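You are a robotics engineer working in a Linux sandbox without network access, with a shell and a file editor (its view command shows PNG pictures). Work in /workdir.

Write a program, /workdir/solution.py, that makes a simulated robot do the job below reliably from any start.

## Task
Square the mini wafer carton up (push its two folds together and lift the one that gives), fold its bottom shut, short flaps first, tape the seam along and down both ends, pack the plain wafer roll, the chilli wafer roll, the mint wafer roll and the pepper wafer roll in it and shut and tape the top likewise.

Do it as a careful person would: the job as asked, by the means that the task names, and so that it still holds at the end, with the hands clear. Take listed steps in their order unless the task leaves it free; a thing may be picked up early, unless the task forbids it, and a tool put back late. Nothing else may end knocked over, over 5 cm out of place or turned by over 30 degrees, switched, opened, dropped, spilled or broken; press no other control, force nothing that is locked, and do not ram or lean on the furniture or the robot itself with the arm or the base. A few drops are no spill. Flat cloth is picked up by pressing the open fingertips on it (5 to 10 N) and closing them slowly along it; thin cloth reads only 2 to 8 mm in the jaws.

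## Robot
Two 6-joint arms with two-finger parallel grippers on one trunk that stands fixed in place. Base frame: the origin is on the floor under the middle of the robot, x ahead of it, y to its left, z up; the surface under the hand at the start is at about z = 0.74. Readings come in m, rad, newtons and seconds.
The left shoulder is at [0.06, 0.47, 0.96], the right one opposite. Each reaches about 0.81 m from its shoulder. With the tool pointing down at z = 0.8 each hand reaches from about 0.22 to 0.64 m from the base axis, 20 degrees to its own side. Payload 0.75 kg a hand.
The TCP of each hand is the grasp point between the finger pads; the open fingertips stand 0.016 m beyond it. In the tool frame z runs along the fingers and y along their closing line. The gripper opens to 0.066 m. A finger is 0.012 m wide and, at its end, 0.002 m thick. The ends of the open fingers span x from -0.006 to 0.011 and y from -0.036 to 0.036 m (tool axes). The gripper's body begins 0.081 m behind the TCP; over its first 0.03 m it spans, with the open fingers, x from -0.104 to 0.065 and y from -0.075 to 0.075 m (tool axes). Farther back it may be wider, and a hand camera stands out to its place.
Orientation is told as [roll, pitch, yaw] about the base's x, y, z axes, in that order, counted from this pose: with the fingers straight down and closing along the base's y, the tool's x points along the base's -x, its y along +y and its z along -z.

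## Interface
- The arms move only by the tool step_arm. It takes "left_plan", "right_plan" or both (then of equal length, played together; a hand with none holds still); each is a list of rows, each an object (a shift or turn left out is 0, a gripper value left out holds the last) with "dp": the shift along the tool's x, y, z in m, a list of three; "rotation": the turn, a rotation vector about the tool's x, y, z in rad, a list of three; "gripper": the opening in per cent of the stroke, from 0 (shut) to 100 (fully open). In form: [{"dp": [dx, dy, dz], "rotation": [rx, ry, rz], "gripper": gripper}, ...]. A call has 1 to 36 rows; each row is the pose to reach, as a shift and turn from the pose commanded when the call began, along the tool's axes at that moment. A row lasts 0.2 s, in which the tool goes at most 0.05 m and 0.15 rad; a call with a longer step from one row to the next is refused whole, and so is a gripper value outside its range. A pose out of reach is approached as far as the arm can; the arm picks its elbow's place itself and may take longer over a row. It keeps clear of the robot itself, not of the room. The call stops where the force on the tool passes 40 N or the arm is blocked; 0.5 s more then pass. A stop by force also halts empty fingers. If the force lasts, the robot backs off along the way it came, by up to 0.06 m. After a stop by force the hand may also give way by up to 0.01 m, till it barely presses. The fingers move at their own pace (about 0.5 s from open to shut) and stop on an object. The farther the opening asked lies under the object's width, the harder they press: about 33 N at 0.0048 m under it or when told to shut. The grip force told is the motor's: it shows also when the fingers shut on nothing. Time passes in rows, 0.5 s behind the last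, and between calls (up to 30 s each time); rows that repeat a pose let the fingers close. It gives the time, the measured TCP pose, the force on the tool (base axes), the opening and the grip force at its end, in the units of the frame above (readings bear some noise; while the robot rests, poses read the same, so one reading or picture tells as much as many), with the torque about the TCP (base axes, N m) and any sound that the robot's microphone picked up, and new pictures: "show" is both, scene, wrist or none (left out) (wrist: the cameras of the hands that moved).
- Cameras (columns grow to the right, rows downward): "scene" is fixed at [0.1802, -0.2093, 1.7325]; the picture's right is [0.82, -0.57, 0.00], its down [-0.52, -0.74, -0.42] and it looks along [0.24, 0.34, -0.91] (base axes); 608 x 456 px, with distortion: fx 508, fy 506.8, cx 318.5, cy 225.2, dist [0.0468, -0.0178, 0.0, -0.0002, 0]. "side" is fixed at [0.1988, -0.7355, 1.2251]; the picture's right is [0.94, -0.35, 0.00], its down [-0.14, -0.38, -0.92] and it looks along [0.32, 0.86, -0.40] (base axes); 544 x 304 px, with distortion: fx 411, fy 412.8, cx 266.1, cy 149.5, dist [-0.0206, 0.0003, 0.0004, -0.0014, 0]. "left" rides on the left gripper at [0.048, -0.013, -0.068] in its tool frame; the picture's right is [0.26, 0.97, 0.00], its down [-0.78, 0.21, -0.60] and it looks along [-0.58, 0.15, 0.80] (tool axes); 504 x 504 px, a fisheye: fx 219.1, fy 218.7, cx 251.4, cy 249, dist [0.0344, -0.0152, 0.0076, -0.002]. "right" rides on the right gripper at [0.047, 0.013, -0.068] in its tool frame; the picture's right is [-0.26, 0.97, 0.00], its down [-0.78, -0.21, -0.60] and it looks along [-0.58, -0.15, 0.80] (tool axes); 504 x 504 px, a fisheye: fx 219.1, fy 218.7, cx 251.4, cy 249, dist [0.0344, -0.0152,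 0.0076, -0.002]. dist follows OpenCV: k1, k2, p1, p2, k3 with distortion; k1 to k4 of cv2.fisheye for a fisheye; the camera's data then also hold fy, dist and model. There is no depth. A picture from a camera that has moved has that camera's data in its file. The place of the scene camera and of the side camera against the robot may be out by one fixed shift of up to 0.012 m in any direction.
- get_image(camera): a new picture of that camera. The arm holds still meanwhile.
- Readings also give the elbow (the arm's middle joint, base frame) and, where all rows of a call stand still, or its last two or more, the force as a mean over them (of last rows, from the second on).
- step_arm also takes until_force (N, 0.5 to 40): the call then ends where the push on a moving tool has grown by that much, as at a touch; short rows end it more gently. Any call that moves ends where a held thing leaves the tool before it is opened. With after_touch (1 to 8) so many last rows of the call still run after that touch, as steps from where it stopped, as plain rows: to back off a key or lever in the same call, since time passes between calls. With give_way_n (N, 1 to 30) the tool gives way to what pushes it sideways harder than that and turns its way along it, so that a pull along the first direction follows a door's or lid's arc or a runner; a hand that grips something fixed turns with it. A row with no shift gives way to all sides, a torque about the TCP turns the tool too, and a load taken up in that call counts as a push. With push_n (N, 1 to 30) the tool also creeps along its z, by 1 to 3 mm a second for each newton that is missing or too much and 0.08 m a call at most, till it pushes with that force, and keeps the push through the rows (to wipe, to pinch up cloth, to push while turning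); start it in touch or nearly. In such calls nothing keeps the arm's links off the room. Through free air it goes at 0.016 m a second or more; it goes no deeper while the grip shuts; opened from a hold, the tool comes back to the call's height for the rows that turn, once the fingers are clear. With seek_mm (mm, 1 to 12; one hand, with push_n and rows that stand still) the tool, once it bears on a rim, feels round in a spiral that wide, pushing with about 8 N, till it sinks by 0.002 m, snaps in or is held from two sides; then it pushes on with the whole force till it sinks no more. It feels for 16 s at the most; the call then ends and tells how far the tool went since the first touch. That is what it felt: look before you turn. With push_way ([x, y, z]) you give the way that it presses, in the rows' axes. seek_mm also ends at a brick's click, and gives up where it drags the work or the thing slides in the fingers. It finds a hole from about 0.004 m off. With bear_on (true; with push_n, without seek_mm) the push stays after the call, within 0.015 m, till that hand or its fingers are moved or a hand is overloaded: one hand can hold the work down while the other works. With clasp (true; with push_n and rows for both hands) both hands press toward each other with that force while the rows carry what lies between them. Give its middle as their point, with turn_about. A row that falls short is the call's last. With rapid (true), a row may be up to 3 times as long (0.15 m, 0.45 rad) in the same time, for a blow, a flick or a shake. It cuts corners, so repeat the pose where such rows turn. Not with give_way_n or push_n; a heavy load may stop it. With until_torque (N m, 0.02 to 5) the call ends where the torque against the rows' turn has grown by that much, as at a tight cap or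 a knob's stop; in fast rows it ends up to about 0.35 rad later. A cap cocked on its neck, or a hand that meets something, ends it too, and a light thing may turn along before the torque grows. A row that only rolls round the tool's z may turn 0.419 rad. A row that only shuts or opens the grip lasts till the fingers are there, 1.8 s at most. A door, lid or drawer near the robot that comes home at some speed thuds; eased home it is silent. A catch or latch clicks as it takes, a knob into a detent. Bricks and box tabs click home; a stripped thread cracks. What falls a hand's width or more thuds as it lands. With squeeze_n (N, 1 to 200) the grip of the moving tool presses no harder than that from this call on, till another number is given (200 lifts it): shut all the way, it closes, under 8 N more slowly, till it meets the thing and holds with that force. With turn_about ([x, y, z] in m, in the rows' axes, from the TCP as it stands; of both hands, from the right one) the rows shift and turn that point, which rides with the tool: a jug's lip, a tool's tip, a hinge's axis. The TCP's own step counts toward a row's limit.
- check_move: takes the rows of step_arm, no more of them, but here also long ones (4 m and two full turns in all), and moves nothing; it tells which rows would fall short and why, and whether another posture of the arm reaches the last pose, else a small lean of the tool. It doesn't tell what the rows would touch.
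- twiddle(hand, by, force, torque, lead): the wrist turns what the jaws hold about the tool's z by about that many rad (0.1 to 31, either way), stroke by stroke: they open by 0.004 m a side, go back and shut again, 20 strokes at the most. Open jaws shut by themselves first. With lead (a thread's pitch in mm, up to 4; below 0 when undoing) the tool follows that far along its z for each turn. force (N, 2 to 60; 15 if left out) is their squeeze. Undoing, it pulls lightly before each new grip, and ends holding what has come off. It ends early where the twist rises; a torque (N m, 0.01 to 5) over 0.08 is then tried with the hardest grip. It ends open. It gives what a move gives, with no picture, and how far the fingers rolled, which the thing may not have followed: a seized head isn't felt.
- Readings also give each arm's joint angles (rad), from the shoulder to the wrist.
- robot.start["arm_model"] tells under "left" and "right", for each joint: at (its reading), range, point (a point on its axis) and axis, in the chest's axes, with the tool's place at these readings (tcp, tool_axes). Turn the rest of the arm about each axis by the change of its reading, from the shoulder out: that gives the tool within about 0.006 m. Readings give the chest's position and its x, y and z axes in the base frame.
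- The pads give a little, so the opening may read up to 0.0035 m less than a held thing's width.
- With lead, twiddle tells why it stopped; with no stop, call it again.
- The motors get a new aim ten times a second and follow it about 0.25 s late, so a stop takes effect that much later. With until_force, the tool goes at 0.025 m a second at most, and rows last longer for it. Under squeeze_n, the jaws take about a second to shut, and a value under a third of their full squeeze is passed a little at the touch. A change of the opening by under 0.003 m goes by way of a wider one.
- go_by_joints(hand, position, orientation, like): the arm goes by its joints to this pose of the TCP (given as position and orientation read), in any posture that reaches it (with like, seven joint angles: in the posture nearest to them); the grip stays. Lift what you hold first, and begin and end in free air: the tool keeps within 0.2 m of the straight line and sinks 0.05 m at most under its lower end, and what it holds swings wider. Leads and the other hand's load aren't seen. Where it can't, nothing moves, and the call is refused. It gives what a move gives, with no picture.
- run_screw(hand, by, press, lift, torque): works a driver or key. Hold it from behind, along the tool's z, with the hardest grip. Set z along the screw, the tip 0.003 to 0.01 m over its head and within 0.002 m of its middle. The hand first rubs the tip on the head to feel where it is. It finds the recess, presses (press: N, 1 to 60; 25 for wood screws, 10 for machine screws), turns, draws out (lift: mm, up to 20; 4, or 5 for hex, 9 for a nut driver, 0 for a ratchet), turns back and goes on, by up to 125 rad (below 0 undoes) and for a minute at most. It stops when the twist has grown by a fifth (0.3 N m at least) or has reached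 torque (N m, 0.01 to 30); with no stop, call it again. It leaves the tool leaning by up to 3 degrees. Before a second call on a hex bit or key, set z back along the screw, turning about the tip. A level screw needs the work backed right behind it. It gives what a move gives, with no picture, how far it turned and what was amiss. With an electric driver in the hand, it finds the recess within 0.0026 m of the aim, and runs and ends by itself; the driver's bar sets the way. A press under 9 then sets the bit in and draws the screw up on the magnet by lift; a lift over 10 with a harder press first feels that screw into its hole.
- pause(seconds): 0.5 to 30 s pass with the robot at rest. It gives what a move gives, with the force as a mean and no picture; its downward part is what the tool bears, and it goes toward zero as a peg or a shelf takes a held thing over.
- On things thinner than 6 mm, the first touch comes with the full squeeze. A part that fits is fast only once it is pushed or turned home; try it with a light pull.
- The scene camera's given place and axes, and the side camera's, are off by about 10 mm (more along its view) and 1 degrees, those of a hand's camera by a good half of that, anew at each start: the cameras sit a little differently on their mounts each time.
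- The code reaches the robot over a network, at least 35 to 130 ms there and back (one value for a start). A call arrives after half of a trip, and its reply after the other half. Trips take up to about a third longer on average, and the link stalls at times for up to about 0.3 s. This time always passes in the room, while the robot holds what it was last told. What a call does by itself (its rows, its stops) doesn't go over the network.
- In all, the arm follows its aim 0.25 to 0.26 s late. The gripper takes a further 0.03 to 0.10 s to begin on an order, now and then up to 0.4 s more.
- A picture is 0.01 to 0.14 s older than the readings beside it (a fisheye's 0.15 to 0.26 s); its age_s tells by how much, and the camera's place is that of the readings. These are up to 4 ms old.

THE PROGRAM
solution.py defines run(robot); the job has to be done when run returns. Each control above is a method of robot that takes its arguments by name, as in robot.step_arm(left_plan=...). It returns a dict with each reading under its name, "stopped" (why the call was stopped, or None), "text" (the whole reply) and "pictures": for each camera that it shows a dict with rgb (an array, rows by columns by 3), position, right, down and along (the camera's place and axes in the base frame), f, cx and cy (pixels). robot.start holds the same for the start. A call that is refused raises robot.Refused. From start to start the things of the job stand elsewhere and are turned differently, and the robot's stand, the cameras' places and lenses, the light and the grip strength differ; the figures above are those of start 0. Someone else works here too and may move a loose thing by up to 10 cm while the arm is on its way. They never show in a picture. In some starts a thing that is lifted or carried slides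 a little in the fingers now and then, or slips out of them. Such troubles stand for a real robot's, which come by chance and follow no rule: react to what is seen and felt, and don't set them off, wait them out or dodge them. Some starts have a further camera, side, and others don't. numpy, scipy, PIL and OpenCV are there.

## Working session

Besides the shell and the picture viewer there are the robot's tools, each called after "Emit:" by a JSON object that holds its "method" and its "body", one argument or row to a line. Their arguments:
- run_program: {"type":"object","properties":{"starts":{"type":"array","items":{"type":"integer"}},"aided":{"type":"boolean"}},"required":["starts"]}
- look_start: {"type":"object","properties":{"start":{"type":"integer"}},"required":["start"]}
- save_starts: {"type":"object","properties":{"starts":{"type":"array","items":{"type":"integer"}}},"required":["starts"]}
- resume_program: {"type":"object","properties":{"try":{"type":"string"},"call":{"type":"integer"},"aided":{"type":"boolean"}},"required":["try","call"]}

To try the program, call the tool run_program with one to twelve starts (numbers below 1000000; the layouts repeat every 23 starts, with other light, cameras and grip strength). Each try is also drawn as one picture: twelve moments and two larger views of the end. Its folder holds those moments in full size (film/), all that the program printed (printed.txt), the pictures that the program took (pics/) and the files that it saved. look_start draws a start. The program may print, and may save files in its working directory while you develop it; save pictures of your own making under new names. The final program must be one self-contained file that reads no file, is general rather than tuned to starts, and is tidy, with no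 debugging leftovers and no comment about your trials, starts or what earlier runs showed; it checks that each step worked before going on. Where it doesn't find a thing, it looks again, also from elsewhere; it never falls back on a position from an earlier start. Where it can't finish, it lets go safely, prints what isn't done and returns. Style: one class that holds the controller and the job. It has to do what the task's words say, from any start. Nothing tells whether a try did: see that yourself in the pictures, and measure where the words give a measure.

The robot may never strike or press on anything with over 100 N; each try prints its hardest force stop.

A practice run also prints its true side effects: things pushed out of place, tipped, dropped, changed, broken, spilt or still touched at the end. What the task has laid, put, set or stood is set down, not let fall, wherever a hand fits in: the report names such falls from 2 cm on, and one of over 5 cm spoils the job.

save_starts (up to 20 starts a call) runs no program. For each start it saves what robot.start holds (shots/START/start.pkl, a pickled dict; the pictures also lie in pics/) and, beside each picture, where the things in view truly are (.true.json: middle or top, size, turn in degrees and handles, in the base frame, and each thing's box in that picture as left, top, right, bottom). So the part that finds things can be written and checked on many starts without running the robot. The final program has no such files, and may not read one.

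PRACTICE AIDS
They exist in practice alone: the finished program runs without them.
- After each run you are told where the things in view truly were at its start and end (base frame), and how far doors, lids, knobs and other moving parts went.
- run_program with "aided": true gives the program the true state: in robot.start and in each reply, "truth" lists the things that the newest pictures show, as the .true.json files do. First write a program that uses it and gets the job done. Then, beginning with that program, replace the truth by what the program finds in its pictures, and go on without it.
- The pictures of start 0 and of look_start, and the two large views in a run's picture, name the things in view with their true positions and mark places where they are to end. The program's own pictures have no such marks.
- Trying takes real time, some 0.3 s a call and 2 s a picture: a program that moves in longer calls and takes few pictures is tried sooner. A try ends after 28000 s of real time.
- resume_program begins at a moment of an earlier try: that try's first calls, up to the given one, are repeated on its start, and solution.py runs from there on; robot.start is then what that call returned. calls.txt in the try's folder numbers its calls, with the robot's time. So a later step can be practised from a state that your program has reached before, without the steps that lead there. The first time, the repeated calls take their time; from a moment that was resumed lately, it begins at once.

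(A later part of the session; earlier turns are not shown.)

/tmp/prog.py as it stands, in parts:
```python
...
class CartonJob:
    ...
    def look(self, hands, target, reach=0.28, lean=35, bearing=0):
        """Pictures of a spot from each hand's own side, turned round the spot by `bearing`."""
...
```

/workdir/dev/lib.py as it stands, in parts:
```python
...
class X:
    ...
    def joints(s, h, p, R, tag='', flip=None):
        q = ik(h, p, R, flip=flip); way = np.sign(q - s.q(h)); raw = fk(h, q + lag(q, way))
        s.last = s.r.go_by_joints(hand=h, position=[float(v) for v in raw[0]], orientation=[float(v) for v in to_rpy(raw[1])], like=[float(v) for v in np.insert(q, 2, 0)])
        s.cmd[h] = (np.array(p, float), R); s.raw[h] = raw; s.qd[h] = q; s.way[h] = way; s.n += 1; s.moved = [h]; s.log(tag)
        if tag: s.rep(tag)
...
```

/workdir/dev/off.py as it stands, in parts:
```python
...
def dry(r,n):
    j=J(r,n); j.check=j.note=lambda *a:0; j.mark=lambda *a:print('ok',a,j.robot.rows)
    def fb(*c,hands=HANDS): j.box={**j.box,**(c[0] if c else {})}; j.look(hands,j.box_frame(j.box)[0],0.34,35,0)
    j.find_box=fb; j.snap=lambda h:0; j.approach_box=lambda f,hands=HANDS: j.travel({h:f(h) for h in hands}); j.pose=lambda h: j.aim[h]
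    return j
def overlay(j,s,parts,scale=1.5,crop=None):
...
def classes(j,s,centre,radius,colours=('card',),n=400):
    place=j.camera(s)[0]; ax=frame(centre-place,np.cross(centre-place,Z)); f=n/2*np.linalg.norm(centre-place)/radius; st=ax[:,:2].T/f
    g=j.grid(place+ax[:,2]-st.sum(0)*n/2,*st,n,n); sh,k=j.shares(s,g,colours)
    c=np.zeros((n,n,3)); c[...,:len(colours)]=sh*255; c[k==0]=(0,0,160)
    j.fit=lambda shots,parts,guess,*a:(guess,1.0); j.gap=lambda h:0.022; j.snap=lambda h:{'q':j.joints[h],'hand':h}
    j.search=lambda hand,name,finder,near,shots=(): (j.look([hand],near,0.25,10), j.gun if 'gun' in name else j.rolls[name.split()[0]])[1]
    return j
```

```bash
cd /workdir; cat src/4_square.py src/5_shut.py src/6_tape.py
```

```text
    # ------------------------------------------------------------------ squaring the carton up

    def fold_row(self, hand, box, out=0.0, height=TABLE):
        """Slightly open fingers that stand on the table, the inner one level with the crack in a fold."""
        lean, gap = {'left': (24, 0.003), 'right': (23, 0.0185)}[hand]
        outward = heading(box['yaw']) * SIDE[hand]
        axes = frame(-outward * sin(lean) - Z * cos(lean), np.cross(Z, heading(box['yaw'])))
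        corner = np.array([box['x'], box['y'], height]) + outward * ((LENGTH + WIDTH) / 2 + out)
        return tip_at(corner + (outward * cos(lean) + Z * sin(lean)) * (gap / 2 + 0.002), axes, gap)

    def fold_room(self, box):
        """How far hands at the flat carton's folds keep from the other things."""
        points = []
        for hand in HANDS:
            position, axes, gap = self.fold_row(hand, box, 0.012)
            backs = [(x, side * (gap / 2 + 0.002 + 0.27 * back), TIP - back)
                     for x in (-0.012, 0.012) for side in (-1, 1) for back in np.linspace(0, 0.08, 9)]
            points.append(position + np.vstack([backs, HAND_HULL[7:]]) @ axes.T)
        return self.room(np.vstack(points))

    def slide_room(self, start, end):
        """How far the flat carton keeps from the other things as it slides from one place to another."""
        rim = np.array([(u, v) for u in np.linspace(-0.193, 0.193, 21) for v in np.linspace(-0.115, 0.115, 13)
                        if abs(u) > 0.19 or abs(v) > 0.11])
        points = []
        for share in np.linspace(0.2, 1, 5):
            x, y, yaw = (start[key] + (end[key] - start[key]) * share for key in ('x', 'y', 'yaw'))
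            points.append((x, y, TABLE) + rim @ [heading(yaw), heading(yaw + 90)])
        return self.room(np.vstack(points))

    def placed_well(self):
        return self.fold_room(self.box) > 0.004 and abs(self.box['x'] - 0.365) < 0.045 and abs(self.box['yaw'] - 90) < 10

    def slide_flat(self):
        """Slide the flat carton, under a fingertip of each hand, to where there is room at both folds."""
        def merit(site):
            return (min(self.fold_room(site), 0.015) + min(self.slide_room(self.box, site), 0.012)
                    - 0.04 * abs(site['x'] - 0.365) - 0.01 * abs(site['y'] + 0.04) - 0.0001 * abs(site['yaw'] - 90))

        def row(hand, x, y, yaw, height):
            outward = heading(yaw) * SIDE[hand]
            axes = frame(-outward * sin(10) - Z * cos(10), heading(yaw + 90))
            return tip_at(np.array([x, y, TABLE + 0.009 + height]) + outward * 0.13, axes, 0)

        self.approach_box(lambda hand: row(hand, self.box['x'], self.box['y'], self.box['yaw'], 0.1))
        site = max(({**self.box, 'x': x, 'y': y, 'yaw': yaw} for x in np.arange(0.335, 0.4, 0.015)
                    for y in np.arange(-0.1, 0.03, 0.008) for yaw in (85, 90, 95)), key=merit)
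        start, end = ([box[key] for key in ('x', 'y', 'yaw')] for box in (self.box, site))
        self.sweep(row, [start + [0.1], start + [0.015], start + [0]], 4)
        self.press(dict.fromkeys(HANDS, -Z * 7))
        self.sweep(row, [start + [0], end + [0]], 16, hold=2)
        self.release(dict.fromkeys(HANDS, Z * 0.08))
        self.find_box(site)

    def square_up(self):
        """Push the folds together, lift the one that gives, and bend the walls well past square."""
        self.approach_box(lambda hand: self.fold_row(hand, self.box, 0.01, TABLE + 0.1))
        box, along = dict(self.box), heading(self.box['yaw'])
        self.move({hand: self.fold_row(hand, box, 0.01, TABLE + 0.015) for hand in HANDS})
        self.move({hand: self.fold_row(hand, box, 0.01, TABLE - 0.005) for hand in HANDS}, speed=0.006, hold=2)
        table = {hand: TABLE - 0.005 + self.pose(hand)[0][2] - self.aim[hand][0][2] for hand in HANDS}
        self.move({hand: self.fold_row(hand, box, -0.002, table[hand] - 0.001) for hand in HANDS}, speed=0.004)
        self.press({'left': -along * 17, 'right': along * 17})
        self.shift({'right': Z * 0.03 + along * 0.003}, speed=0.004)
        corner = np.array([box['x'], box['y'], TABLE + CARD]) + along * (LENGTH + WIDTH) / 2
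        axes = self.aim['right'][1]

        def fold(angle):
            return corner - along * (LENGTH + WIDTH * cos(angle)) + Z * WIDTH * sin(angle)

        def arc(*angles):
            return [tip_at(fold(angle) - axes[:, 1] * 0.009, axes) for angle in angles]

        self.move({'left': (*self.aim['left'], None), 'right': arc(20, 30, 40, 50, 60, 72)}, speed=0.012, rise=4,
                  push={'left': -along * 10 - Z, 'right': unit(corner - fold(60)) * 10})
        self.press({'right': along * 8 - Z * 22})
        self.release({'left': along * 0.05 + Z * 0.11})
        self.move({'right': arc(84, 96)}, speed=0.012, push={'right': along * 3 - Z * 22})
        self.move({'right': arc(106, 115, 122)}, speed=0.012, push={'right': along * 2 - Z * 12}, hold=10)
        self.move({'right': arc(115, 105, 95, 82)}, speed=0.015, push={'right': 0 * Z}, rise=1)
        self.release({'right': Z * 0.06 - along * 0.06})
        x, y, _ = (corner + fold(83)) / 2
        self.find_box({'x': x, 'y': y, 'shear': 83}, {'shear': 25}, {})

    def clasp_row(self, hand, x, y, z, yaw, roll, slope, out):
        """A shut fingertip on an end wall: `roll` turns the hand about its fingers, which point down by `slope`."""
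        along = heading(yaw)
        inward = -along * SIDE[hand]
        axes = turn(np.cross(Z, inward), slope) @ turn(along, roll) @ frame(inward, Z)
        return tip_at(np.array([x, y, z]) - inward * (END + out), axes, 0)

    def stand_up(self):
        """Clasp the carton by its ends and stand it with the bottom flaps up."""
        def place():
            return [*self.box_frame(self.box)[0], self.box['yaw']]

        self.approach_box(lambda hand: self.clasp_row(hand, *np.add(place(), [0, 0, 0.07, 0]), -90, 38, 0.07))
        start, along = place(), heading(self.box['yaw'])
        self.sweep(self.clasp_row, [[*np.add(start, [0, 0, 0.07, 0]), -90, 38, 0.07], start + [-90, 38, 0.025],
                                    start + [-90, 38, 0.001]], 5)
        self.press({'left': -along * 10, 'right': along * 10})
        x, y = CLOSING_SITE
        high = [(start[0] + x) / 2, (start[1] + y) / 2, TABLE + 0.16, 90]
        self.sweep(self.clasp_row, [start + [-90, 38, 0.001], [*start[:2], TABLE + 0.12, start[3], -90, 25, 0.001],
                                    high + [-90, 12, 0.001]], 5, push={'left': -Y * 10, 'right': Y * 10})
        self.sweep(self.clasp_row, [high + [-90, 12, 0.001], [x, y, TABLE + 0.16, 90, 0, 12, 0.001]], 15)
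        down = [x, y, TABLE + LONG_HINGE + FLAP - 0.002, 90, 0, 20, 0.001]
        self.sweep(self.clasp_row, [[x, y, TABLE + 0.16, 90, 0, 12, 0.001], down], 8, hold=2)
        self.release({'left': Y * 0.03, 'right': -Y * 0.03}, speed=0.01)
        self.shift({'left': Y * 0.05 + Z * 0.06, 'right': -Y * 0.05 + Z * 0.06})
        self.find_box({'x': x, 'y': y, 'z': TABLE + LONG_HINGE + FLAP, 'yaw': 90, 'roll': 90}, {})

    # ------------------------------------------------------------------ shutting the flaps

    def flap_row(self, hand, name, angle, radius=0.055, off=0.004, along=0.0):
        """A shut fingertip `off` the outside of an upper flap that is folded in by `angle`."""
        middle, edge, out = self.box_walls(self.box)[name]
        inward = -heading(self.box['yaw']) * SIDE[hand]
        if name in HANDS:
            hinge, out, axes = middle + Z * SHORT_HINGE, -inward, frame(inward * sin(50) - Z * cos(50), -X)
        else:
            upright = Z * cos(18) + out * sin(18)
            hinge, axes = middle + Z * LONG_HINGE + edge * along, frame(inward * sin(40) - upright * cos(40), upright)
        return tip_at(hinge + (Z * cos(angle) - out * sin(angle)) * radius + (out * cos(angle) + Z * sin(angle)) * off,
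                      axes, 0)

    def rim_row(self, hand, aside, lean, twist, gap, out=0.0, up=0.0):
        """A finger that lies over an end's rim, `aside` from its middle, and holds the short flap down. The hand
        leans toward the robot and twists, so that its other finger can fold the far long flap."""
        middle, edge, _ = self.box_walls(self.box)[hand]
        inward, far = -heading(self.box['yaw']) * SIDE[hand], heading(self.box['yaw'] - 90)
        far, upright = far * cos(lean) + Z * sin(lean), Z * cos(lean) - far * sin(lean)
        fingers, back = inward * sin(54) - upright * cos(54), inward * cos(54) + upright * sin(54)
        across, back = far * cos(twist) + back * sin(twist), back * cos(twist) - far * sin(twist)
        rim = middle + edge * aside + Z * (SHORT_HINGE + up) - inward * out
        return tip_at(rim + fingers * 0.036 + back * 0.0108 + across * (gap / 2 + 0.0117), frame(fingers, back), gap)

    def crease_short_flaps(self):
        """Bend both short flaps well in, so that they spring back only part of the way. This squares the walls."""
        def row(hand, angle, radius=0.05, off=0.004):
            return self.flap_row(hand, hand, angle, radius, off)

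        self.approach_box(lambda hand: row(hand, 0, 0.08, 0.05))
        self.sweep(row, [(0, 0.08, 0.05), (0, 0.05, 0.02), (0, 0.05, 0.004)], 3)
        self.sweep(row, [(0,), (112,)], 14, hold=8)
        self.check('creased')
        self.sweep(row, [(112, 0.05, 0.004), (60, 0.05, 0.02), (40, 0.06, 0.06)], 4)
        self.find_box({'left': 55, 'right': 55, 'shear': 87})

    def shut_flaps(self):
        """Hold the short flaps down, fold the long ones over them and press these flat."""
        def row(hand, lean, twist, gap, out, up):
            if hand == 'left':
                return self.rim_row(hand, -0.041, 0, 0, 0, out, up)
            return self.rim_row(hand, 0.021, lean, twist, gap, out, up)

        over, down = (8, 12, STROKE, 0.04, 0.07), (8, 12, STROKE, 0, RIM)
        half, most, whole = (25, 25, 0.062, 0, RIM), (37, 34, 0.045, 0, RIM), (39, 35, 0.03, 0, RIM)
        self.approach_box(lambda hand: row(hand, *over))
        self.sweep(row, [over, (8, 12, STROKE, 0.005, 0.03), down], 5)
        self.press(dict.fromkeys(HANDS, -Z * 11))
        self.check('short')
        self.sweep(row, [down, half, most, whole], 4, ['right'])
        self.check('far')
        self.release({'left': heading(self.box['yaw']) * 0.06 + Z * 0.09})
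        self.move({'left': [self.flap_row('left', 'near', 0, 0.11, 0.03, -0.01),
                            self.flap_row('left', 'near', 0, 0.06, 0.025, -0.01)]})
        self.move({'left': [self.flap_row('left', 'near', angle, 0.06, 0.005, -0.01) for angle in (0, 20, 40)]}, 0.008)
        self.check('near40')
        self.move({'left': [self.flap_row('left', 'near', angle, 0.055, 0.003, -0.01) for angle in (65, 90)]}, 0.008,
                  push={'left': -Z * 12})
        self.check('near90')
        self.sweep(row, [whole, most, half], 3, ['right'], push={'right': 0 * Z})
        self.sweep(row, [half, (25, 25, 0.062, 0.06, 0.045), (25, 25, 0.062, 0.06, 0.12)], 4, ['right'])
        self.find_box({'near': 90, 'far': 30, 'left': 90, 'right': 90, 'shear': 91}, hands=['right'])
        self.travel({'right': self.flap_row('right', 'far', 25, 0.11, 0.03, -0.03)})
        self.move({'right': self.flap_row('right', 'far', 25, 0.058, 0.012, -0.03)})
        self.move({'right': [self.flap_row('right', 'far', angle, along=-0.03) for angle in (35, 50, 70, 90)]}, 0.008,
                  push={'right': -Z * 9})
        self.check('both')
        self.call('pause', seconds=10)
        self.release(dict.fromkeys(HANDS, Z * 0.1))
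        self.find_box({'near': 52, 'far': 52, 'left': 87, 'right': 87})

    def turn_box(self, x, y, yaw):
        """Take the standing carton between two fingertips and slide it round on the table."""
        def row(hand, x, y, yaw, out, up):
            bearing = 90 + (yaw - 90) * {'left': 0.8, 'right': 0.45}[hand]
            axes = frame(-heading(bearing) * SIDE[hand] * sin(27) - Z * cos(27), -Z * SIDE[hand])
            return tip_at(np.array([x, y, self.box['z'] + up]) + heading(yaw) * SIDE[hand] * (END + out), axes, 0)

        self.approach_box(lambda hand: row(hand, self.box['x'], self.box['y'], self.box['yaw'], 0.035, 0.13))
        start, end = [self.box[key] for key in ('x', 'y', 'yaw')], [x, y, yaw]
        self.sweep(row, [start + [0.035, 0.13], start + [0.025, 0.013], start + [-0.002, 0.013]], 5)
        self.sweep(row, [start + [-0.002, 0.013], end + [-0.002, 0.013]], 18, hold=2)
        self.sweep(row, [end + [-0.002, 0.013], end + [0.025, 0.016], end + [0.035, 0.13]], 4)
        self.find_box({'x': x, 'y': y, 'yaw': yaw})

    # ------------------------------------------------------------------ taping

    def lift_row(self, gun, angle, up=0.0, gap=None):
        """The hand over the gun's handle, `angle` along the arc on which the gun's nose stays on the table."""
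        origin, axes = self.gun_frame(gun)
        grasp = origin + axes[:, 0] * GUN_GRASP - Z * 0.003
        yaw = min(gun['yaw'], math.degrees(math.atan2(*(grasp - SHOULDER)[1::-1]) - self.offset['right'][0]
                                           + self.offset['right'][5]) - 8)
        return grasp + (heading(yaw) * (1 - cos(angle)) + Z * sin(angle)) * 0.2 + Z * up, frame(-Z, heading(yaw)), gap

    def find_gun(self):
        near = self.gun_frame(self.gun)[0] + X * 0.05
        self.gun = self.search('right', 'tape gun', lambda shots: self.fit_gun(shots, near, 0.3), near)

    def see_held_gun(self):
        """Measure how the gun sits in the right hand's fingers."""
        if not 0.016 < self.gap('right') < 0.03:
            raise RuntimeError('the gun is not in the hand')
        shot = self.snap('right')
        position, axes = forward('right', shot['q'] + self.offset['right'])

        def parts(gun):
            return [(position + part @ axes.T, colour) for part, colour in self.gun_parts(gun)[1:]]

        self.held, fitting = self.fit([shot], parts, self.held, {
            'x': 0.01, 'z': 0.01, 'pitch': 8, 'y': 0.002, 'yaw': 1, 'roll': 1})
        origin, held = self.gun_frame(self.held)
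        self.load['right'] = np.vstack([part[::3] for part, _ in self.gun_parts(self.held)] + [origin + held @ ROLLER])
        self.note('held', fitting, *(origin + held @ ROLLER), self.held['pitch'], self.held['yaw'], self.held['roll'])
        if fitting < 0.4:
            raise RuntimeError('the gun is not to be made out in the hand')

    def take_gun(self):
        """Grasp the handle and lift it, so that the gun swings in the fingers until its tail meets the hand."""
        for _ in range(3):
            self.find_gun()
            self.travel({'right': self.lift_row(self.gun, 0, 0.12, STROKE)})
            seen, fitting = self.fit([self.snap('right')], self.gun_parts, self.gun, {'x': 0.02, 'y': 0.02, 'yaw': 5})
            moved = distance(self.gun_frame(seen), self.gun_frame(self.gun))[0]
            self.note('gun', moved, fitting)
            if fitting > 0.5 and moved < 0.01:
                break
        else:
            raise RuntimeError('the gun does not stay in its place')
        self.move({'right': self.lift_row(self.gun, 0)}, speed=0.02, hold=2)
        self.grip('right', 0, squeeze_n=200)
        self.move({'right': [self.lift_row(self.gun, angle) for angle in range(10, 51, 10)]}, speed=0.015,
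                  push={'right': Z * GUN_WEIGHT})
        self.move({'right': self.lift_row(self.gun, 50, 0.08)}, hold=2)
        self.held = dict(x=-GUN_GRASP * cos(51), y=0, z=-GUN_GRASP * sin(51), yaw=0, pitch=-51, roll=180)
        self.see_held_gun()

    def return_gun(self):
        """Lay the gun back where it was found."""
        self.gun = dict(self.gun_place)
        self.travel({'right': self.lift_row(self.gun, 50, 0.07)})
        self.move({'right': [self.lift_row(self.gun, angle) for angle in range(50, -1, -10)]}, speed=0.012,
                  push={'right': 0 * Z}, hold=2)
        self.grip('right', 0.05)
        self.held, self.load['right'] = None, np.zeros((0, 3))
        self.shift({'right': Z * 0.14})

    def top(self):
        return self.box_frame(self.box)[0] + Z * (LONG_HINGE + CARD / 2)

    def roller_row(self, along, up, lean, twist=0):
        """The row that has the gun's roller `along` the seam and `up` over the top, with the handle leaning ahead.
        `twist` turns the wrist on, to make up for the give of the wrist and the fingers."""
        ahead = heading(self.box['yaw'])
        nose, roll = -Z * cos(lean) - ahead * sin(lean), Z * sin(lean) - ahead * cos(lean)
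        origin, held = self.gun_frame(self.held)
        axes = np.column_stack([nose, roll, np.cross(nose, roll)]) @ held.T
        return (self.top() + ahead * along + Z * up - axes @ (origin + held @ ROLLER),
                axes @ about_z(math.radians(twist)), None)

    def roll_tape(self, keys, push=0, speed=0.008):
        """Take the roller through some (along, up, lean, twist). Gives how many rips of tape were heard."""
        before = self.sounds.count('rip')
        self.move({'right': [self.roller_row(*key) for key in keys]}, speed, 0.05, push={'right': Z * GUN_WEIGHT + push},
                  rise=3)
        return self.sounds.count('rip') - before

    def hold_seam(self):
        """Press both long flaps shut with the left hand, a fingertip on each."""
        ahead = heading(self.box['yaw'])

        def row(hand, angle, up):
            return tip_at(self.top() + ahead * 0.04 + Z * (0.055 * cos(angle) + up),
                          frame(-ahead * sin(35) - Z * cos(35), -Z), WIDTH - 0.002 - 0.11 * sin(angle))

        self.approach_box(lambda hand: row(hand, 50, 0.06), ['left'])
        self.sweep(row, [(50, 0.06), (50, 0.008)], 4, ['left'])
        self.sweep(row, [(50, 0.008), (60, 0.005), (72, 0.003), (90, 0.002)], 2, ['left'], push={'left': -Z * 12})
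        self.press({'left': -Z * 14})

    def hold_edge(self):
        """Hold the carton down at its far edge, out of the gun's way."""
        ahead, far = heading(self.box['yaw']), heading(self.box['yaw'] - 90)
        axes, spot = frame(-heading(80) * sin(50) - Z * cos(50), Z), self.top() + far * 0.058
        self.release({'left': Z * 0.05 + ahead * 0.02})
        self.move({'left': (self.aim['left'][0] + Y * 0.08 + Z * 0.03, self.aim['left'][1], 0)})
        self.move({'left': [tip_at(spot + Z * 0.05 + (far + ahead) * 0.03, axes), tip_at(spot + Z * 0.02, axes)]})
        self.move({'left': tip_at(spot + Z * 0.004, axes)}, speed=0.004, push={'left': -Z * 14})

    def tape_seam(self):
        """Draw one strip up the right end, along the seam and down the left end, and cut it."""
        ahead, wall, rips = heading(self.box['yaw']), END + ROLLER_RADIUS, []
        self.travel({'right': self.roller_row(-wall - 0.05, 0.06, -5)})
        self.hold_seam()
        self.check('held')
        self.see_held_gun()
        self.roll_tape([(-wall - 0.03, 0.03, -10), (-wall - 0.015, -0.04, -10)], speed=0.015)
        for twist in (0, 6, 10, 13, 16):
            rips = [self.roll_tape([(-wall, -0.04 + twist / 3000, -10, twist)], ahead * 5, 0.004)]
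            if rips[0]:
                break
        rips += [self.roll_tape([(-wall, -0.005, -10, twist)], ahead * 5, 0.005)]
        self.check('up')
        rips += [self.roll_tape([(-wall - 0.01, 0.03, -10), (0.008 - END, 0.028, -10)], speed=0.006)]
        self.see_held_gun()
        rips += [self.roll_tape([(0.008 - END, ROLLER_RADIUS, -10)], -Z * 6, 0.004)]
        rips += [self.roll_tape([(-0.015, ROLLER_RADIUS, 0)], -Z * 6)]
        self.check('half')
        self.hold_edge()
        rips += [self.roll_tape([(0.05, ROLLER_RADIUS, 15), (END - 0.003, ROLLER_RADIUS, 25, -2)], -Z * 6)]
        self.check('top')
        rips += [self.roll_tape([(END + 0.005, 0.027, 25), (wall + 0.006, 0.02, 55), (wall + 0.005, 0.002, 62)])]
        rips += [self.roll_tape([(wall, 0.002, 63, -8)], -ahead * 7, 0.003)]
        rips += [self.roll_tape([(wall, -0.045, 63, -8)], -ahead * 7, 0.005)]
        self.check('down')
        before = self.sounds.count('snap')
        rips += [self.roll_tape([(wall, -0.05, 45, -8)], -ahead * 7, 0.005)]
        for key in ((wall + 0.03, -0.055, 42), (wall + 0.06, -0.055, 35), (wall + 0.08, -0.055, 25), (wall + 0.1, -0.05, 15)):
            rips += [self.roll_tape([key])]
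            if self.sounds.count('snap') > before:
                break
        self.note('rips', twist, rips, sum(rips), 'snap', self.sounds.count('snap') - before, key)
        self.roll_tape([(wall + 0.08, 0.0, 20), (wall + 0.05, 0.07, 15)], speed=0.02)
        self.release({'left': Y * 0.05 + Z * 0.08})
        self.travel({'left': self.rest_pose('left', STROKE)})
        self.roll_tape([(0.05, 0.1, 10), (-wall, 0.08, 0)], speed=0.03)
```

```bash
cd /workdir; cat dev/harness.py dev/b.py dev/dry.py dev/x.py dev/m.py; cat dev/e061.py dev/e062.py; ls runs | tail -20
```

```text
# ---- development harness (not part of the final program)
import pickle, base64, sys, zlib, time, traceback
np.set_printoptions(precision=4, suppress=True, linewidth=170)
fmt = lambda v, k=0: ','.join(f'{a:.{k}f}' for a in np.ravel(v))
class Dev(CartonJob):
    n = 0; verbose = False; T = {}
    def state(self): return {k: v for k, v in self.__dict__.items() if k not in ('robot', 'reply', 'verbose', 'checking')}
    def mark(self, name=''):
        self.lastreply = {k: v for k, v in self.reply.items() if k not in ('pictures', 'truth')}
        pickle.dump(self.state(), open(f'state_{self.n}.pkl', 'wb'))
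        if name: print(f'== {name} #{self.n} t={self.reply["time"]:.0f}')
    def call(self, control, **a):
        CartonJob.call(self, control, **a); self.n += 1
        self.moved = [h for h in HANDS if h + '_plan' in a]
    def play(self, tracks, **o):
        s0 = len(self.sounds); f = sys._getframe(1)
        while f.f_code.co_name in ('move', 'shift', 'sweep', 'grip', 'play', 'press', 'release', 'roll_tape'): f = f.f_back
        who = f.f_code.co_name
        try: CartonJob.play(self, tracks, **o)
        finally:
            L = self.reply; t = f'#{self.n} {who}'
            for h in tracks:
                p, R = self.pose(h); t += f" |{h[0]} {fmt((p+R[:,2]*TIP)*1000)} e={fmt((p-self.aim[h][0])*1000)} F={fmt(L.get(h+'_mean force', L[h+'_wrist_force']))} g={self.gap(h)*1000:.0f}/{L[h+'_finger_force']:.0f}"
            t += ' ' + self.sounds[s0:][:120] + (' STOP ' + L['stopped'][:70] if L['stopped'] else '')
            open('moves.txt', 'a').write(t + '\n'); self.mark()
            if L['stopped'] or (self.verbose and who != 'travel'): print(t)
    def seen(self, r):
        L = r.get('truth', []); L = L['things'] if isinstance(L, dict) else L
        return {t['name'].replace('mini wafer carton', 'C'): t for t in L}
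    def snap(self, hand):
        robot = self.robot; me = self
        class Tap:
            def get_image(s, camera):
                r = robot.get_image(camera=camera); me.T = {**me.T, **me.seen(r)}; me.fresh = me.seen(r); return r
        self.robot = Tap()
        try: shot = CartonJob.snap(self, hand)
        finally: self.robot = robot
        self.n += 1; shot['n'] = self.n; shot['T'] = self.fresh
        pickle.dump({**shot, 'rgb': cv2.imencode('.png', shot['rgb'])[1]}, open(f'shot_{self.n}.pkl', 'wb')); self.mark()
        return shot
    def describe(self, T):
        a = lambda n: f"{T[n]['now']:.0f}" if n in T else '?'
        o = 'wall ' + next((a(k) for k in ('C left wall', 'C right wall', 'C back wall') if k in T), '?')
        for e in ('bottom', 'top'): o += f" {e[:3]} " + '/'.join(a(f'C {w} {e} flap') for w in ('front', 'back', 'left', 'right'))
        for p, q in (('C', 'C back wall'), ('C left wall', 'C right wall')):
            if p in T and q in T: o += f" c={fmt((np.array(T[p]['centre'])+T[q]['centre'])*500)}"; break
        if 'C' in T: o += f" yaw {T['C']['yaw']:.0f} tilt {T['C']['tilt']}"
        return o
    def truth(self, tag='', cams=('scene', 'side')):
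        T = {}
        for c in cams:
            if c in self.cams: T.update(self.seen(self.robot.get_image(camera=c))); self.n += 1
        self.mark(); print(f'#{self.n} {tag}', self.describe(T), self.roller(T)); return T
    def roller(self, T):
        if not getattr(self, 'held', None) or 'red tape gun' not in T: return ''
        t = T['red tape gun']; p, R = self.pose('right'); o, G = self.gun_frame(self.held); u = heading(self.box['yaw']); B = np.array([u, np.cross(Z, u), Z])
        H = np.array(t['handles'][0]); d = np.array(t['centre']) - H; c = R @ G[:, 2]; d0 = unit(d); n = unit(np.cross(c, d0)); a = d0 * cos(10.3) - n * sin(10.3); b = d0 * sin(10.3) + n * cos(10.3)
        return f"roller {fmt(B @ (H + 0.23 * a - 0.03 * b - self.top()) * 1000)} est {fmt(B @ (p + R @ (o + G @ ROLLER) - self.top()) * 1000)} g={self.gap('right')*1000:.1f}/{self.reply['right_finger_force']:.0f}" 
    checking = True
    def check(self, tag):
        if self.checking: self.truth(tag)
    def note(self, *a): print('  ', *[f'{v:.3f}' if isinstance(v, (float, np.floating)) else v for v in a])
    def fit(self, *a, **k):
        r = CartonJob.fit(self, *a, **k); self.fits = getattr(self, 'fits', [])[-30:] + [r[1]]; return r
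    def find_box(self, *c, **k):
        self.T = {}; self.fits = []
        try: CartonJob.find_box(self, *c, **k)
        finally:
            b = self.box; self.mark(); print(f"#{self.n} box {fmt([b['x']*1000,b['y']*1000])} yaw {b['yaw']:.0f} roll {b['roll']} sh {b['shear']:.0f} fl {fmt([b[f] for f in FLAPS])} fit {fmt(self.fits[:4],2)} || {self.describe(self.T)}")
def start(robot):
    if not BLOB:
        j = Dev(robot); j.cams = list(robot.start['pictures']); return j
    j = Dev.__new__(Dev); j.robot = robot; j.__dict__.update(pickle.loads(zlib.decompress(base64.b64decode(BLOB))))
    j.reply = {**getattr(j, 'lastreply', {}), **robot.start}
    return j
#!/usr/bin/env python3
"""b.py exp.py [run_folder_prefix call]: solution.py = src + harness + exp;  b.py: the clean program"""
import sys,glob,base64,zlib,subprocess,os
src=''.join(open(f).read() for f in sorted(glob.glob('/workdir/src/*.py')))
if len(sys.argv)>1:
    blob=''
    if len(sys.argv)>2:
        run=glob.glob(f'/workdir/runs/{sys.argv[2]}*')[0]; blob=base64.b64encode(zlib.compress(open(f'{run}/state_{sys.argv[3]}.pkl','rb').read())).decode(); print(run)
    src+=open('/workdir/dev/harness.py').read()+open(sys.argv[1]).read()+f'\nBLOB={blob!r}\n'
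compile(src,'solution.py','exec'); open('/workdir/solution.py','w').write(src); subprocess.run('date')
"""dry.py exp run call: run the experiment on the mock robot, then build it"""
import sys,os; sys.path.insert(0,'/workdir/dev')
import off
code=open(sys.argv[1]).read().replace('except RuntimeError','except KeyError')
g=dict(vars(off)); g['start']=lambda robot: off.dry(sys.argv[2],int(sys.argv[3])); exec(code,g); g['run'](None)
os.system('python /workdir/dev/b.py '+' '.join(sys.argv[1:]))
def run(robot):
    j=start(robot)
    try:
        j.take_gun(); j.mark('gun')
        j.tape_seam(); j.mark('taped')
        j.return_gun(); j.mark('returned')
        j.find_box({'near':90,'far':90,'left':90,'right':90})
    except RuntimeError as e: print('FAILED',e)
#!/usr/bin/env python3
"""m.py out cols scale file[:x0,y0,x1,y1] ..."""
import sys,cv2,numpy as np,os
out,cols,sc=sys.argv[1],int(sys.argv[2]),float(sys.argv[3]); ims=[]
for a in sys.argv[4:]:
    f,_,c=a.partition(':'); im=cv2.imread(f)
    if c: x0,y0,x1,y1=map(int,c.split(',')); im=im[y0:y1,x0:x1]
    im=cv2.resize(im,None,fx=sc,fy=sc,interpolation=cv2.INTER_CUBIC if sc>1 else cv2.INTER_AREA)
    cv2.putText(im,os.path.basename(f)[:-4],(4,16),0,0.5,(0,255,255),1); ims.append(im)
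h=max(i.shape[0] for i in ims);w=max(i.shape[1] for i in ims); rows=(len(ims)+cols-1)//cols
M=np.zeros((rows*h,cols*w,3),np.uint8)
for k,i in enumerate(ims): M[(k//cols)*h:(k//cols)*h+i.shape[0],(k%cols)*w:(k%cols)*w+i.shape[1]]=i
cv2.imwrite(out,M)
def run(robot):
    x = X(robot); resume(x,BLOB); mock=x.r.__class__.__name__=='Mock'
    C,a=np.array([0.375,-0.085,0.8965]),142; u=az(a); r=0.015; W=Z*3.4; w=az(a-90)
    G=(np.array([0.1354,0.0276,0.1509]),np.array([[0.6268,-0.0018,0.7792],[-0.0028,-1,0],[0.7791,-0.0022,-0.6268]]))
    g=lambda s,z,psi: gunat(G,C+u*s+Z*z,u,psi)
    x.by(left=[0.0,0.05,0.08],fl=[0,0,0],ramp=1); x.by(left=[0.0,0.12,0.05])
    x.go(right=[g(0.19,0.06,15),g(0.05,0.10,10),g(-0.17,0.08,0)],v=0.03)
    H=np.array([0.295,-0.409,0.769]); Gp=H+0.04*az(10)+[-0.004,0,0]; RG=rpyd(0,0,184)
    arc=lambda t:(Gp+az(4)*0.2*(1-cd(t))+Z*0.2*sd(t),RG)
    x.swing(right=(arc(50)[0]+Z*0.08,RG))
    x.go(right=arc(50),v=0.015); 
    x.go(right=[arc(t) for t in (40,30,20,10)]+[(Gp-Z*0.003,RG)],v=0.012,fr=[0,0,0],hold=1)
    x.go(gr=70,hold=2); x.by(right=[0,0,0.12]); x.by(right=[0,0,0.10],gr=0)
    C0,a0=C,142; C1,a1=np.array([0.40,-0.04,0.8965]),86
    OFF={'left':np.array([0.005,0.004,0.002]),'right':np.array([-0.004,0,0])}
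    def f(h,k):
        t,gap,z=k; C=C0+(C1-C0)*t; a=a0+(a1-a0)*t; sg=1 if h=='left' else -1
        at=(134-44*t) if h=='left' else (114-24*t)
        return tipto(C+OFF[h]+sg*az(a)*(0.124+gap)+Z*z,frame(-sg*az(at)*sd(27)-Z*cd(27),x=-Z if h=='left' else Z))+(0,)
    for h in HANDS: x.joints(h,*f(h,[0,0.03,0.09])[:2])
    gpath(x,f,[[0,0.03,0.09],[0,0.025,-0.03],[0,-0.002,-0.03]],n=5)
    gpath(x,f,[[0,-0.002,-0.03],[1,-0.002,-0.03]],n=16)
    gpath(x,f,[[1,-0.002,-0.03],[1,0.03,-0.025]],n=4); T=x.truth()
    C,a=(C1.copy(),90) if mock else boxc(T,90); print(C,a)
    C[2]=0.74; u=az(a); OFF['left']=np.array([0.01,0.008,0.004])
    def f(h,k):
        el,roll,gap,z=k; sg=1 if h=='left' else -1
        R=rot(u*math.radians(roll))@frame(-sg*u,x=Z); R=rot(np.cross(Z,-sg*u)*math.radians(el))@R
        return tipto(C+OFF[h]+sg*u*(0.1236+gap)+Z*z,R)+(0,)
    z0=0.1565-0.062; r0=float(os.environ.get('R0',-90)); r1=float(os.environ.get('R1',90))
    for h in HANDS: x.joints(h,*f(h,[40,r0,0.05,z0+0.03])[:2])
    gpath(x,f,[[40,r0,0.05,z0+0.03],[35,r0,0.02,z0],[35,r0,0.001,z0]],n=5)
    gpath(x,f,[[35,r0,0.001,z0]]*2,fl=-u*10,fr=u*10,tag='clasp')
    gpath(x,f,[[35,r0,0.001,z0],[12,r0,0.001,0.16]],n=6,tag='lift'); x.truth(cams=('side',))
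    for k in range(3):
        gpath(x,f,[[12,r0+(r1-r0)*k/3,0.001,0.16],[12,r0+(r1-r0)*(k+1)/3,0.001,0.16]],n=10,tag=f'roll{k}'); x.truth(cams=('side',))
def run(robot):
    x = X(robot); resume(x,BLOB); mock=x.r.__class__.__name__=='Mock'
    C0,a=np.array([0.3939,-0.0335,0.74]),87; C=np.array([0.36,0.015,0.74]); u=az(a)
    OFF={'left':np.array([0.01,0.008,0.004]),'right':np.array([-0.004,0,0])}
    def f(h,k):
        el,t,gap,z=k; sg=1 if h=='left' else -1
        R=rot(u*math.radians(90))@frame(-sg*u,x=Z); R=rot(np.cross(Z,-sg*u)*math.radians(el))@R
        return tipto(C0+(C-C0)*t+OFF[h]+sg*u*(0.1236+gap)+Z*z,R)+(0,)
    gpath(x,f,[[12,0,0.001,0.16],[35,1,0.001,0.09],[42,1,0.001,0.056]],n=6,tag='down'); x.truth(cams=('side',))
    gpath(x,f,[[42,1,0.001,0.056],[42,1,0.025,0.06]],n=3,fl=[0,0,0],fr=[0,0,0],ramp=1)
    x.by(left=[0,0.02,0.15],right=[0,-0.05,0.15]); T=x.truth()
    C,a=(C,90) if mock else boxc(T,90); C[2]=0.74; print(C,a); u=az(a); d=az(a-90)
    def hold(P,d): return P+d*0.022+Z*0.007,frame(-Z*cd(20)+d*sd(20),x=-d)
    at=lambda s,z=0: hold(C+OFF['left']*[1,1,0]+d*0.005+u*s+Z*(0.037+z),d)
    for k,(n,P,S) in enumerate((('plain',(0.25,0.27),[-0.035]),('chilli',(0.336,0.262),[0.033,-0.037,0.038]),('mint',(0.422,0.27),[-0.027,0.037,-0.037]),('pepper',(0.508,0.262),[0.028]))):
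        P=np.array([*P,0.765]); g=lambda z: hold(P+Z*z,EY)
        if k==0: x.joints('left',*g(0.12))
        else: x.swing(left=g(0.17))
        x.go(left=g(0.08),gl=100,hold=1); x.pic('left'); x.go(left=g(0),v=0.02,hold=1); x.go(gl=0,hold=4,squeeze_n=12,tag='grip')
        x.go(left=g(0.18)); x.swing(left=at(S[0],0.17)); x.pic('left')
        x.go(left=at(S[0],0),v=0.02,hold=1,tag='in')
        if len(S)>1: x.go(left=[at(s,0) for s in S[1:]],v=0.012,hold=1)
        x.go(gl=90,hold=2); x.go(left=at(S[-1],0.16),v=0.025)
        T=x.truth(cams=('left','scene')); print({n[:3]:t['centre'] for n,t in T.items() if 'roll' in n})
058_start15
059_start15
060_start15
061_start15
062_start15
063_start15
063_start2
063_start8
064_start0
064_start1
064_start3
064_start4
064_start5
064_start6
065_start1
065_start15
065_start3
066_start1
067_start1
068_start1
```

```bash
cd /workdir; python - <<'E'
s=open('dev/off.py').read()
mock='''    j.fit=lambda shots,parts,guess,*a:(guess,1.0); j.gap=lambda h:0.022; j.snap=lambda h:{'q':j.joints[h],'hand':h}
    j.search=lambda hand,name,finder,near,shots=(): (j.look([hand],near,0.25,10), j.gun if 'gun' in name else j.rolls[name.split()[0]])[1]
    return j'''
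s=s.replace(mock,'    return c.astype(np.uint8)\n')
s=s.replace('''j.pose=lambda h: j.aim[h]
    return j''','''j.pose=lambda h: j.aim[h]
'''+mock)
open('dev/off.py','w').write(s)
E
python dev/dry.py dev/x.py 068_start1 137
```

```text
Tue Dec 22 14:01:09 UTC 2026
/workdir/runs/068_start1
ok ('gun',) 66
ok ('taped',) 373
ok ('returned',) 427
```

Emit:
{"method": "resume_program", "body": {
  "try": "068_start1",
  "call": 137,
  "aided": true
}}

```text
start 1: the program ran to its end; ended at 399 s after 57 calls; force stops 0; side effects: none; picture: runs/069_start1/film.png
truly, at the start (base frame, m): mini wafer carton middle [0.432, 0.033, 0.742], turned -88.0 degrees; plain wafer roll middle [0.285, 0.288, 0.765], turned -98.0 degrees; mini wafer carton inside top [0.398, 0.031, 0.816], turned -88.0 degrees; chilli wafer roll middle [0.394, 0.282, 0.765], turned -91.0 degrees; mint wafer roll middle [0.472, 0.322, 0.765], turned -102.0 degrees; pepper wafer roll middle [0.559, 0.294, 0.765], turned -103.0 degrees; mini wafer carton front bottom flap middle [0.355, 0.03, 0.742], turned to 0.0 degrees (shut 90.0, open 0.0); mini wafer carton left bottom flap middle [0.357, 0.077, 0.748], turned to 0.0 degrees (shut 90.0, open 0.0); mini wafer carton back bottom flap middle [0.36, -0.115, 0.751], turned to 0.0 degrees (shut 90.0, open 0.0); mini wafer carton left wall middle [0.431, 0.08, 0.748], turned to 2.0 degrees (shut 90.0, open 0.0); mini wafer carton right bottom flap middle [0.366, -0.163, 0.744], turned to -0.0 degrees (shut 90.0, open 0.0); mini wafer carton back wall middle [0.438, -0.112, 0.751], turned to 178.0 degrees (shut 90.0, open 0.0); mini wafer carton front top flap middle [0.51, 0.035, 0.742], turned to 0.0 degrees (shut 90.0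, open 0.0); mini wafer carton left top flap middle [0.504, 0.083, 0.748], turned to 0.0 degrees (shut 90.0, open 0.0); mini wafer carton back top flap middle [0.515, -0.109, 0.751], turned to 0.0 degrees (shut 90.0, open 0.0); red tape gun middle [0.434, -0.326, 0.769], turned 10.0 degrees
truly, at the end (base frame, m): mini wafer carton middle [0.33, -0.151, 0.854], turned -36.0 degrees; plain wafer roll middle [0.285, 0.288, 0.765], turned -98.0 degrees; mini wafer carton inside top [0.374, -0.09, 0.889], turned -36.0 degrees; chilli wafer roll middle [0.394, 0.282, 0.765], turned -91.0 degrees; mint wafer roll middle [0.472, 0.322, 0.765], turned -102.0 degrees; pepper wafer roll middle [0.559, 0.294, 0.765], turned -103.0 degrees; mini wafer carton front bottom flap middle [0.352, -0.121, 0.895], turned to 90.2 degrees (shut 90.0, open 0.0); mini wafer carton right bottom flap middle [0.443, -0.14, 0.891], turned to 90.0 degrees (shut 90.0, open 0.0); mini wafer carton back bottom flap middle [0.396, -0.06, 0.894], turned to 90.3 degrees (shut 90.0, open 0.0); mini wafer carton left bottom flap middle [0.305, -0.041, 0.891], turned to 90.0 degrees (shut 90.0, open 0.0); mini wafer carton back wall middle [0.418, -0.03, 0.854], turned to 90.2 degrees (shut 90.0, open 0.0); mini wafer carton right wall middle [0.473, -0.162, 0.854], turned to 89.8 degrees (shut 90.0, open 0.0); mini wafer carton left wall middle [0.276, -0.019, 0.854], turned to 89.8 degrees (shut 90.0, open 0.0); mini wafer carton front top flap middle [0.331, -0.15, 0.776], turned to 0.7 degrees (shut 90.0, open 0.0); red tape gun middle [0.445, -0.328, 0.769], turned 9.0 degrees; mini wafer carton back top flap middle [0.418, -0.031, 0.776], turned to 1.0 degrees (shut 90.0, open 0.0)
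truly, parts that move: mini wafer carton front bottom flap turns from 90 (shut) to 0 (open) degrees: 0 at the start, -1.5 to 90.3 on the way, 90.2 at the end; mini wafer carton left bottom flap turns from 90 (shut) to 0 (open) degrees: 0 at the start, 0 to 107 on the way, 90 at the end; mini wafer carton back bottom flap turns from 90 (shut) to 0 (open) degrees: 0 at the start, -1.5 to 90.3 on the way, 90.3 at the end; mini wafer carton left wall turns from 90 (shut) to 0 (open) degrees: 2 at the start, 2 to 92.5 on the way, 89.8 at the end; mini wafer carton right bottom flap turns from 90 (shut) to 0 (open) degrees: -0 at the start, -0 to 100.2 on the way, 90 at the end; mini wafer carton back wall turns from 90 (shut) to 0 (open) degrees: 178 at the start, 87.5 to 178 on the way, 90.2 at the end; mini wafer carton front top flap turns from 90 (shut) to 0 (open) degrees: 0 at the start, -0.5 to 3.3 on the way, 0.7 at the end; mini wafer carton left top flap turns from 90 (shut) to 0 (open) degrees: 0 at the start, 0 to 0 on the way, 0 at the end
   gun 0.000 0.981
   held 0.804 0.135 0.031 0.145 -49.452 0.478 178.864
== gun #146 t=298
   approach 0.001 0.905
#154 held wall 90 bot 90/90/90/90 top 2/-0/0/? c=374,-92,854 yaw -36 tilt 90 roller -196,-2,62 est -193,1,57 g=21.7/32
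   held 0.898 0.135 0.032 0.146 -49.799 0.709 178.744
#161 up wall 90 bot 90/90/90/90 top 2/-0/0/? c=374,-92,854 yaw -36 tilt 90 roller -144,-4,-6 est -128,0,-5 g=22.4/33
   held 0.831 0.131 0.031 0.149 -51.329 1.274 178.741
#167 half wall 90 bot 90/90/90/90 top 2/0/0/? c=374,-92,854 yaw -36 tilt 90 roller -16,2,16 est -14,3,12 g=21.5/33
#174 top wall 90 bot 90/90/90/90 top ?/1/0/? c=374,-90,854 yaw -36 tilt 90 roller 110,1,17 est 113,3,14 g=21.5/33
#179 down wall 90 bot 90/90/90/90 top ?/1/0/? c=374,-90,854 yaw -36 tilt 90 roller 104,2,16 est 111,1,-6 g=23.2/33
   rips 6 [1, 1, 0, 1, 3, 4, 0, 0, 0, 1, 0, 0] 11 snap 1 (0.1986, -0.055, 35)
== taped #186 t=376
== returned #190 t=390
#194 box 371,-90 yaw 143 roll 90 sh 90 fl 79,82,90,89 fit 0.77 || wall 90 bot 90/90/90/90 top 1/1/?/-0 c=374,-90,854 yaw -36 tilt 90
```

```bash
cd /workdir; cat runs/069_start1/moves.txt; ls runs/069_start1/pics | head -50
```

```text
#138 travel |r 430,-397,922 e=-4,2,-3 F=1,1,2 g=66/0 
#140 travel |r 385,-353,869 e=0,1,-1 F=1,0,2 g=66/0 
#142 take_gun |r 385,-351,751 e=-0,2,1 F=1,0,1 g=66/0 
#143 take_gun |r 384,-351,750 e=-1,2,0 F=1,-0,4 g=22/33 
#144 take_gun |r 455,-340,902 e=-0,1,-1 F=-4,-1,-4 g=22/33 
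#145 take_gun |r 456,-340,981 e=0,0,-2 F=0,0,-6 g=22/33 
#147 travel |r 572,-218,1136 e=1,-2,-4 F=-6,-2,-6 g=22/32 
#148 travel |l 337,-68,990 e=-2,-1,-2 F=-2,4,-1 g=59/0 
#150 hold_seam |l 335,-66,938 e=-4,0,-3 F=1,-1,2 g=59/0 
#151 hold_seam |l 336,-65,900 e=-3,2,2 F=-3,4,17 g=37/0 
#152 hold_seam |l 336,-65,900 e=-3,1,1 F=-2,1,26 g=34/3 
#156 tape_seam |r 558,-202,1033 e=2,2,-2 F=8,2,-2 g=22/33 
#157 tape_seam |r 543,-190,1033 e=-1,5,-3 F=9,-1,-3 g=22/33 
#158 tape_seam |r 543,-192,1034 e=-1,3,-3 F=4,-2,-7 g=22/33 heard: rip
#159 tape_seam |r 542,-193,1067 e=-2,2,-3 F=3,-2,-8 g=22/33 heard: rip
#162 tape_seam |r 527,-181,1097 e=1,0,-6 F=7,2,-2 g=22/33 
#164 tape_seam |r 524,-181,1085 e=0,-1,-5 F=-1,-2,3 g=22/33 heard: rip
#165 tape_seam |r 416,-102,1095 e=-1,-1,-3 F=3,2,4 g=22/33 heard: rip, rip, rip
#168 hold_edge |l 318,-53,943 e=-5,1,-5 F=2,-1,-2 g=33/0 
#169 hold_edge |l 320,25,978 e=-3,-0,-1 F=2,-4,0 g=0/26 
#170 hold_edge |l 404,-44,914 e=-2,-1,-2 F=-3,4,0 g=0/26 
#171 hold_edge |l 401,-43,898 e=-4,0,-3 F=1,-2,19 g=0/26 
#172 tape_seam |r 244,27,1090 e=1,-1,-3 F=-1,-5,1 g=22/33 heard: rip, rip, rip, rip
#175 tape_seam |r 145,100,1010 e=-0,0,-1 F=1,-4,-4 g=22/33 
#176 tape_seam |r 159,93,1007 e=11,-4,-2 F=-2,9,-5 g=22/33 
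#177 tape_seam |r 161,94,976 e=13,-4,14 F=-2,3,8 g=23/33 
#180 tape_seam |r 197,69,1021 e=15,-4,22 F=-2,6,8 g=24/33 heard: rip
#181 tape_seam |r 171,86,1017 e=7,-1,17 F=3,-6,7 g=28/32 
#182 tape_seam |r 158,92,1015 e=2,-1,4 F=1,-1,-7 g=23/33 heard: snap
#183 tape_seam |r 213,49,1153 e=-1,-1,-1 F=0,1,-6 g=22/33 
#184 tape_seam |l 407,8,978 e=1,1,-2 F=4,-4,-0 g=0/26 
#185 travel |l 300,420,1033 e=0,0,-1 F=3,-2,1 g=66/0 
#186 tape_seam |r 517,-174,1165 e=0,1,2 F=-5,-2,-9 g=22/33 
#187 travel |r 455,-339,971 e=-0,2,-2 F=5,3,-4 g=22/33 
#188 return_gun |r 385,-353,749 e=-1,-0,-1 F=0,-0,1 g=22/33 
#189 return_gun |r 385,-353,749 e=-1,-0,-1 F=0,-0,1 g=50/0 
#190 return_gun |r 386,-353,891 e=0,-0,1 F=0,-0,-2 g=50/0 
#192 travel |l 373,62,1066 e=-1,-3,-1 F=-1,2,0 g=66/0 |r 378,-242,1055 e=-0,0,-2 F=-1,0,-2 g=66/0 
168_right.json
168_right.png
170_right.json
170_right.png
172_right.json
172_right.png
178_right.json
178_right.png
181_left.json
181_left.png
186_scene.json
186_scene.png
187_side.json
187_side.png
188_right.json
188_right.png
193_scene.json
193_scene.png
194_side.json
194_side.png
196_right.json
196_right.png
199_scene.json
199_scene.png
200_side.json
200_side.png
207_scene.json
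207_scene.png
208_side.json
208_side.png
212_scene.json
212_scene.png
213_side.json
213_side.png
228_left.json
228_left.png
229_right.json
229_right.png
```

```bash
cd /workdir; ls runs/060_start15 | head; for r in 058 059 060; do echo == $r; cut -c1-220 runs/${r}_start15/printed.txt | tail -32; done
```

```text
calls.txt
film.png
log.jsonl
printed.txt
solution.py
truth.jsonl
== 058
   roller s,l,z [-151.   -5.   24.] psi -9 lat -2 twist 0.6 M [0.06, -0.03, -0.06]
#120 down |r 525,-183,1106 e=-1,1,-2 eR=-0,1,-0 F=6,2,4 g=21.6/22
   roller s,l,z [-111.    1.   13.] psi -11 lat 0 twist 0.2 M [0.14, 0.28, 0.03]
#122 ['heard: rip, rip, rip']
#128 top4 |r 245,36,1108 e=2,-2,-1 eR=-1,-1,0 F=1,-5,2 g=21.7/22
   T: heard: rip, rip, rip, rip
   roller s,l,z [98.  8. 17.] psi 29 lat 2 twist 2.5 M [-0.19, -0.34, 0.04]
#130 ['heard: rip']
#131 out |r 140,118,1018 e=-1,1,-1 eR=1,1,-0 F=1,-4,-3 g=21.6/22
   roller s,l,z [141.   4.  -6.] psi 61 lat 1 twist -0.0 M [0.27, 0.27, 0.08]
#133 wall |r 144,114,1015 e=1,-1,-2 eR=2,1,-1 F=-5,13,-4 g=24.1/22
   T: heard: rip
   roller s,l,z [141.  19. -16.] psi 58 lat 4 twist -7.3 M [0.83, 0.8, -0.02]
#135 wall2 |r 144,114,960 e=2,-1,1 eR=2,1,-1 F=-5,5,-1 g=24.2/22
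   T: heard: rip
   roller s,l,z [141.  25. -70.] psi 58 lat 6 twist -7.5 M [0.73, 0.81, -0.14]
#137 psi55 |r 160,102,979 e=2,-3,-3 eR=2,1,-2 F=-5,12,-5 g=24.2/22
   roller s,l,z [140.  28. -71.] psi 50 lat 6 twist -7.6 M [0.69, 0.77, -0.19]
#139 psi45 |r 180,86,1007 e=2,-2,1 eR=1,0,-2 F=-4,12,-2 g=24.2/22
   roller s,l,z [139.  24. -62.] psi 42 lat 6 twist -6.8 M [0.51, 0.45, -0.05]
#141 psi38 |r 193,74,1025 e=-2,-0,5 eR=2,0,-1 F=-7,11,0 g=24.2/22
   roller s,l,z [146.  22. -58.] psi 34 lat 5 twist -7.4 M [0.51, 0.56, -0.04]
#143 psi30 |r 212,60,1043 e=-3,1,10 eR=3,1,-2 F=-6,12,3 g=24.2/22
   roller s,l,z [151.  21. -53.] psi 25 lat 5 twist -7.3 M [0.68, 0.63, 0.0]
#145 away |r 183,83,1037 e=-0,-0,-1 eR=0,0,-0 F=0,-6,-6 g=23.6/22
   roller s,l,z [196.   8. -61.] psi 23 lat 2 twist -5.7 M [0.23, 0.06, 0.11]
== 059
#141 k0 |r 172,85,993 e=-3,0,8 eR=2,1,-1 F=-8,13,2 g=24.1/22
   roller s,l,z [143.  15. -77.] psi 41 lat 3 twist -7.1 M [0.38, 0.5, 0.02]
#143 k1 |r 151,103,984 e=-1,-0,-1 eR=1,1,-0 F=1,-6,-4 g=23.5/22
   roller s,l,z [182.  13. -94.] psi 38 lat 3 twist -6.0 M [0.27, 0.18, 0.07]
#145 k2 |r 138,114,986 e=-2,1,-4 eR=0,1,-0 F=-0,-4,-5 g=23.6/22
   T: heard: snap
   roller s,l,z [ 214.   10. -100.] psi 33 lat 2 twist -6.2 M [0.2, 0.11, -0.07]
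#147 away |r 174,87,1092 e=-2,2,-4 eR=0,0,0 F=0,-1,-6 g=23.2/22
   roller s,l,z [234.   1. -13.] psi 15 lat -0 twist -5.0 M [0.13, 0.07, -0.04]
== 060
#163  walls r/b/l ?/90.4/89.6 bottom f/b/l/r 90.1/90.2/89.9/89.9 top f/b/l/r -0.6/1.6/0.4/? | C [0.472, 0.054, 0.854] yaw -67.0 tilt 90
[0.5403 0.0824 0.889 ] 113.0
Traceback (most recent call last):
  File "solution.py", line 278, in run
    for h in HANDS: x.joints(h,*f(h,[40,r0,0.05,z0+0.03])[:2])
                    ~~~~~~~~^^^^^^^^^^^^^^^^^^^^^^^^^^^^^^^^^^
  File "solution.py", line 160, in joints
    q = ik(h, p, R, flip=flip); way = np.sign(q - s.q(h)); raw = fk(h, q + lag(q, way))
                                              ~~^~~~~~~~
TypeError: unsupported operand type(s) for -: 'NoneType' and 'float'
```

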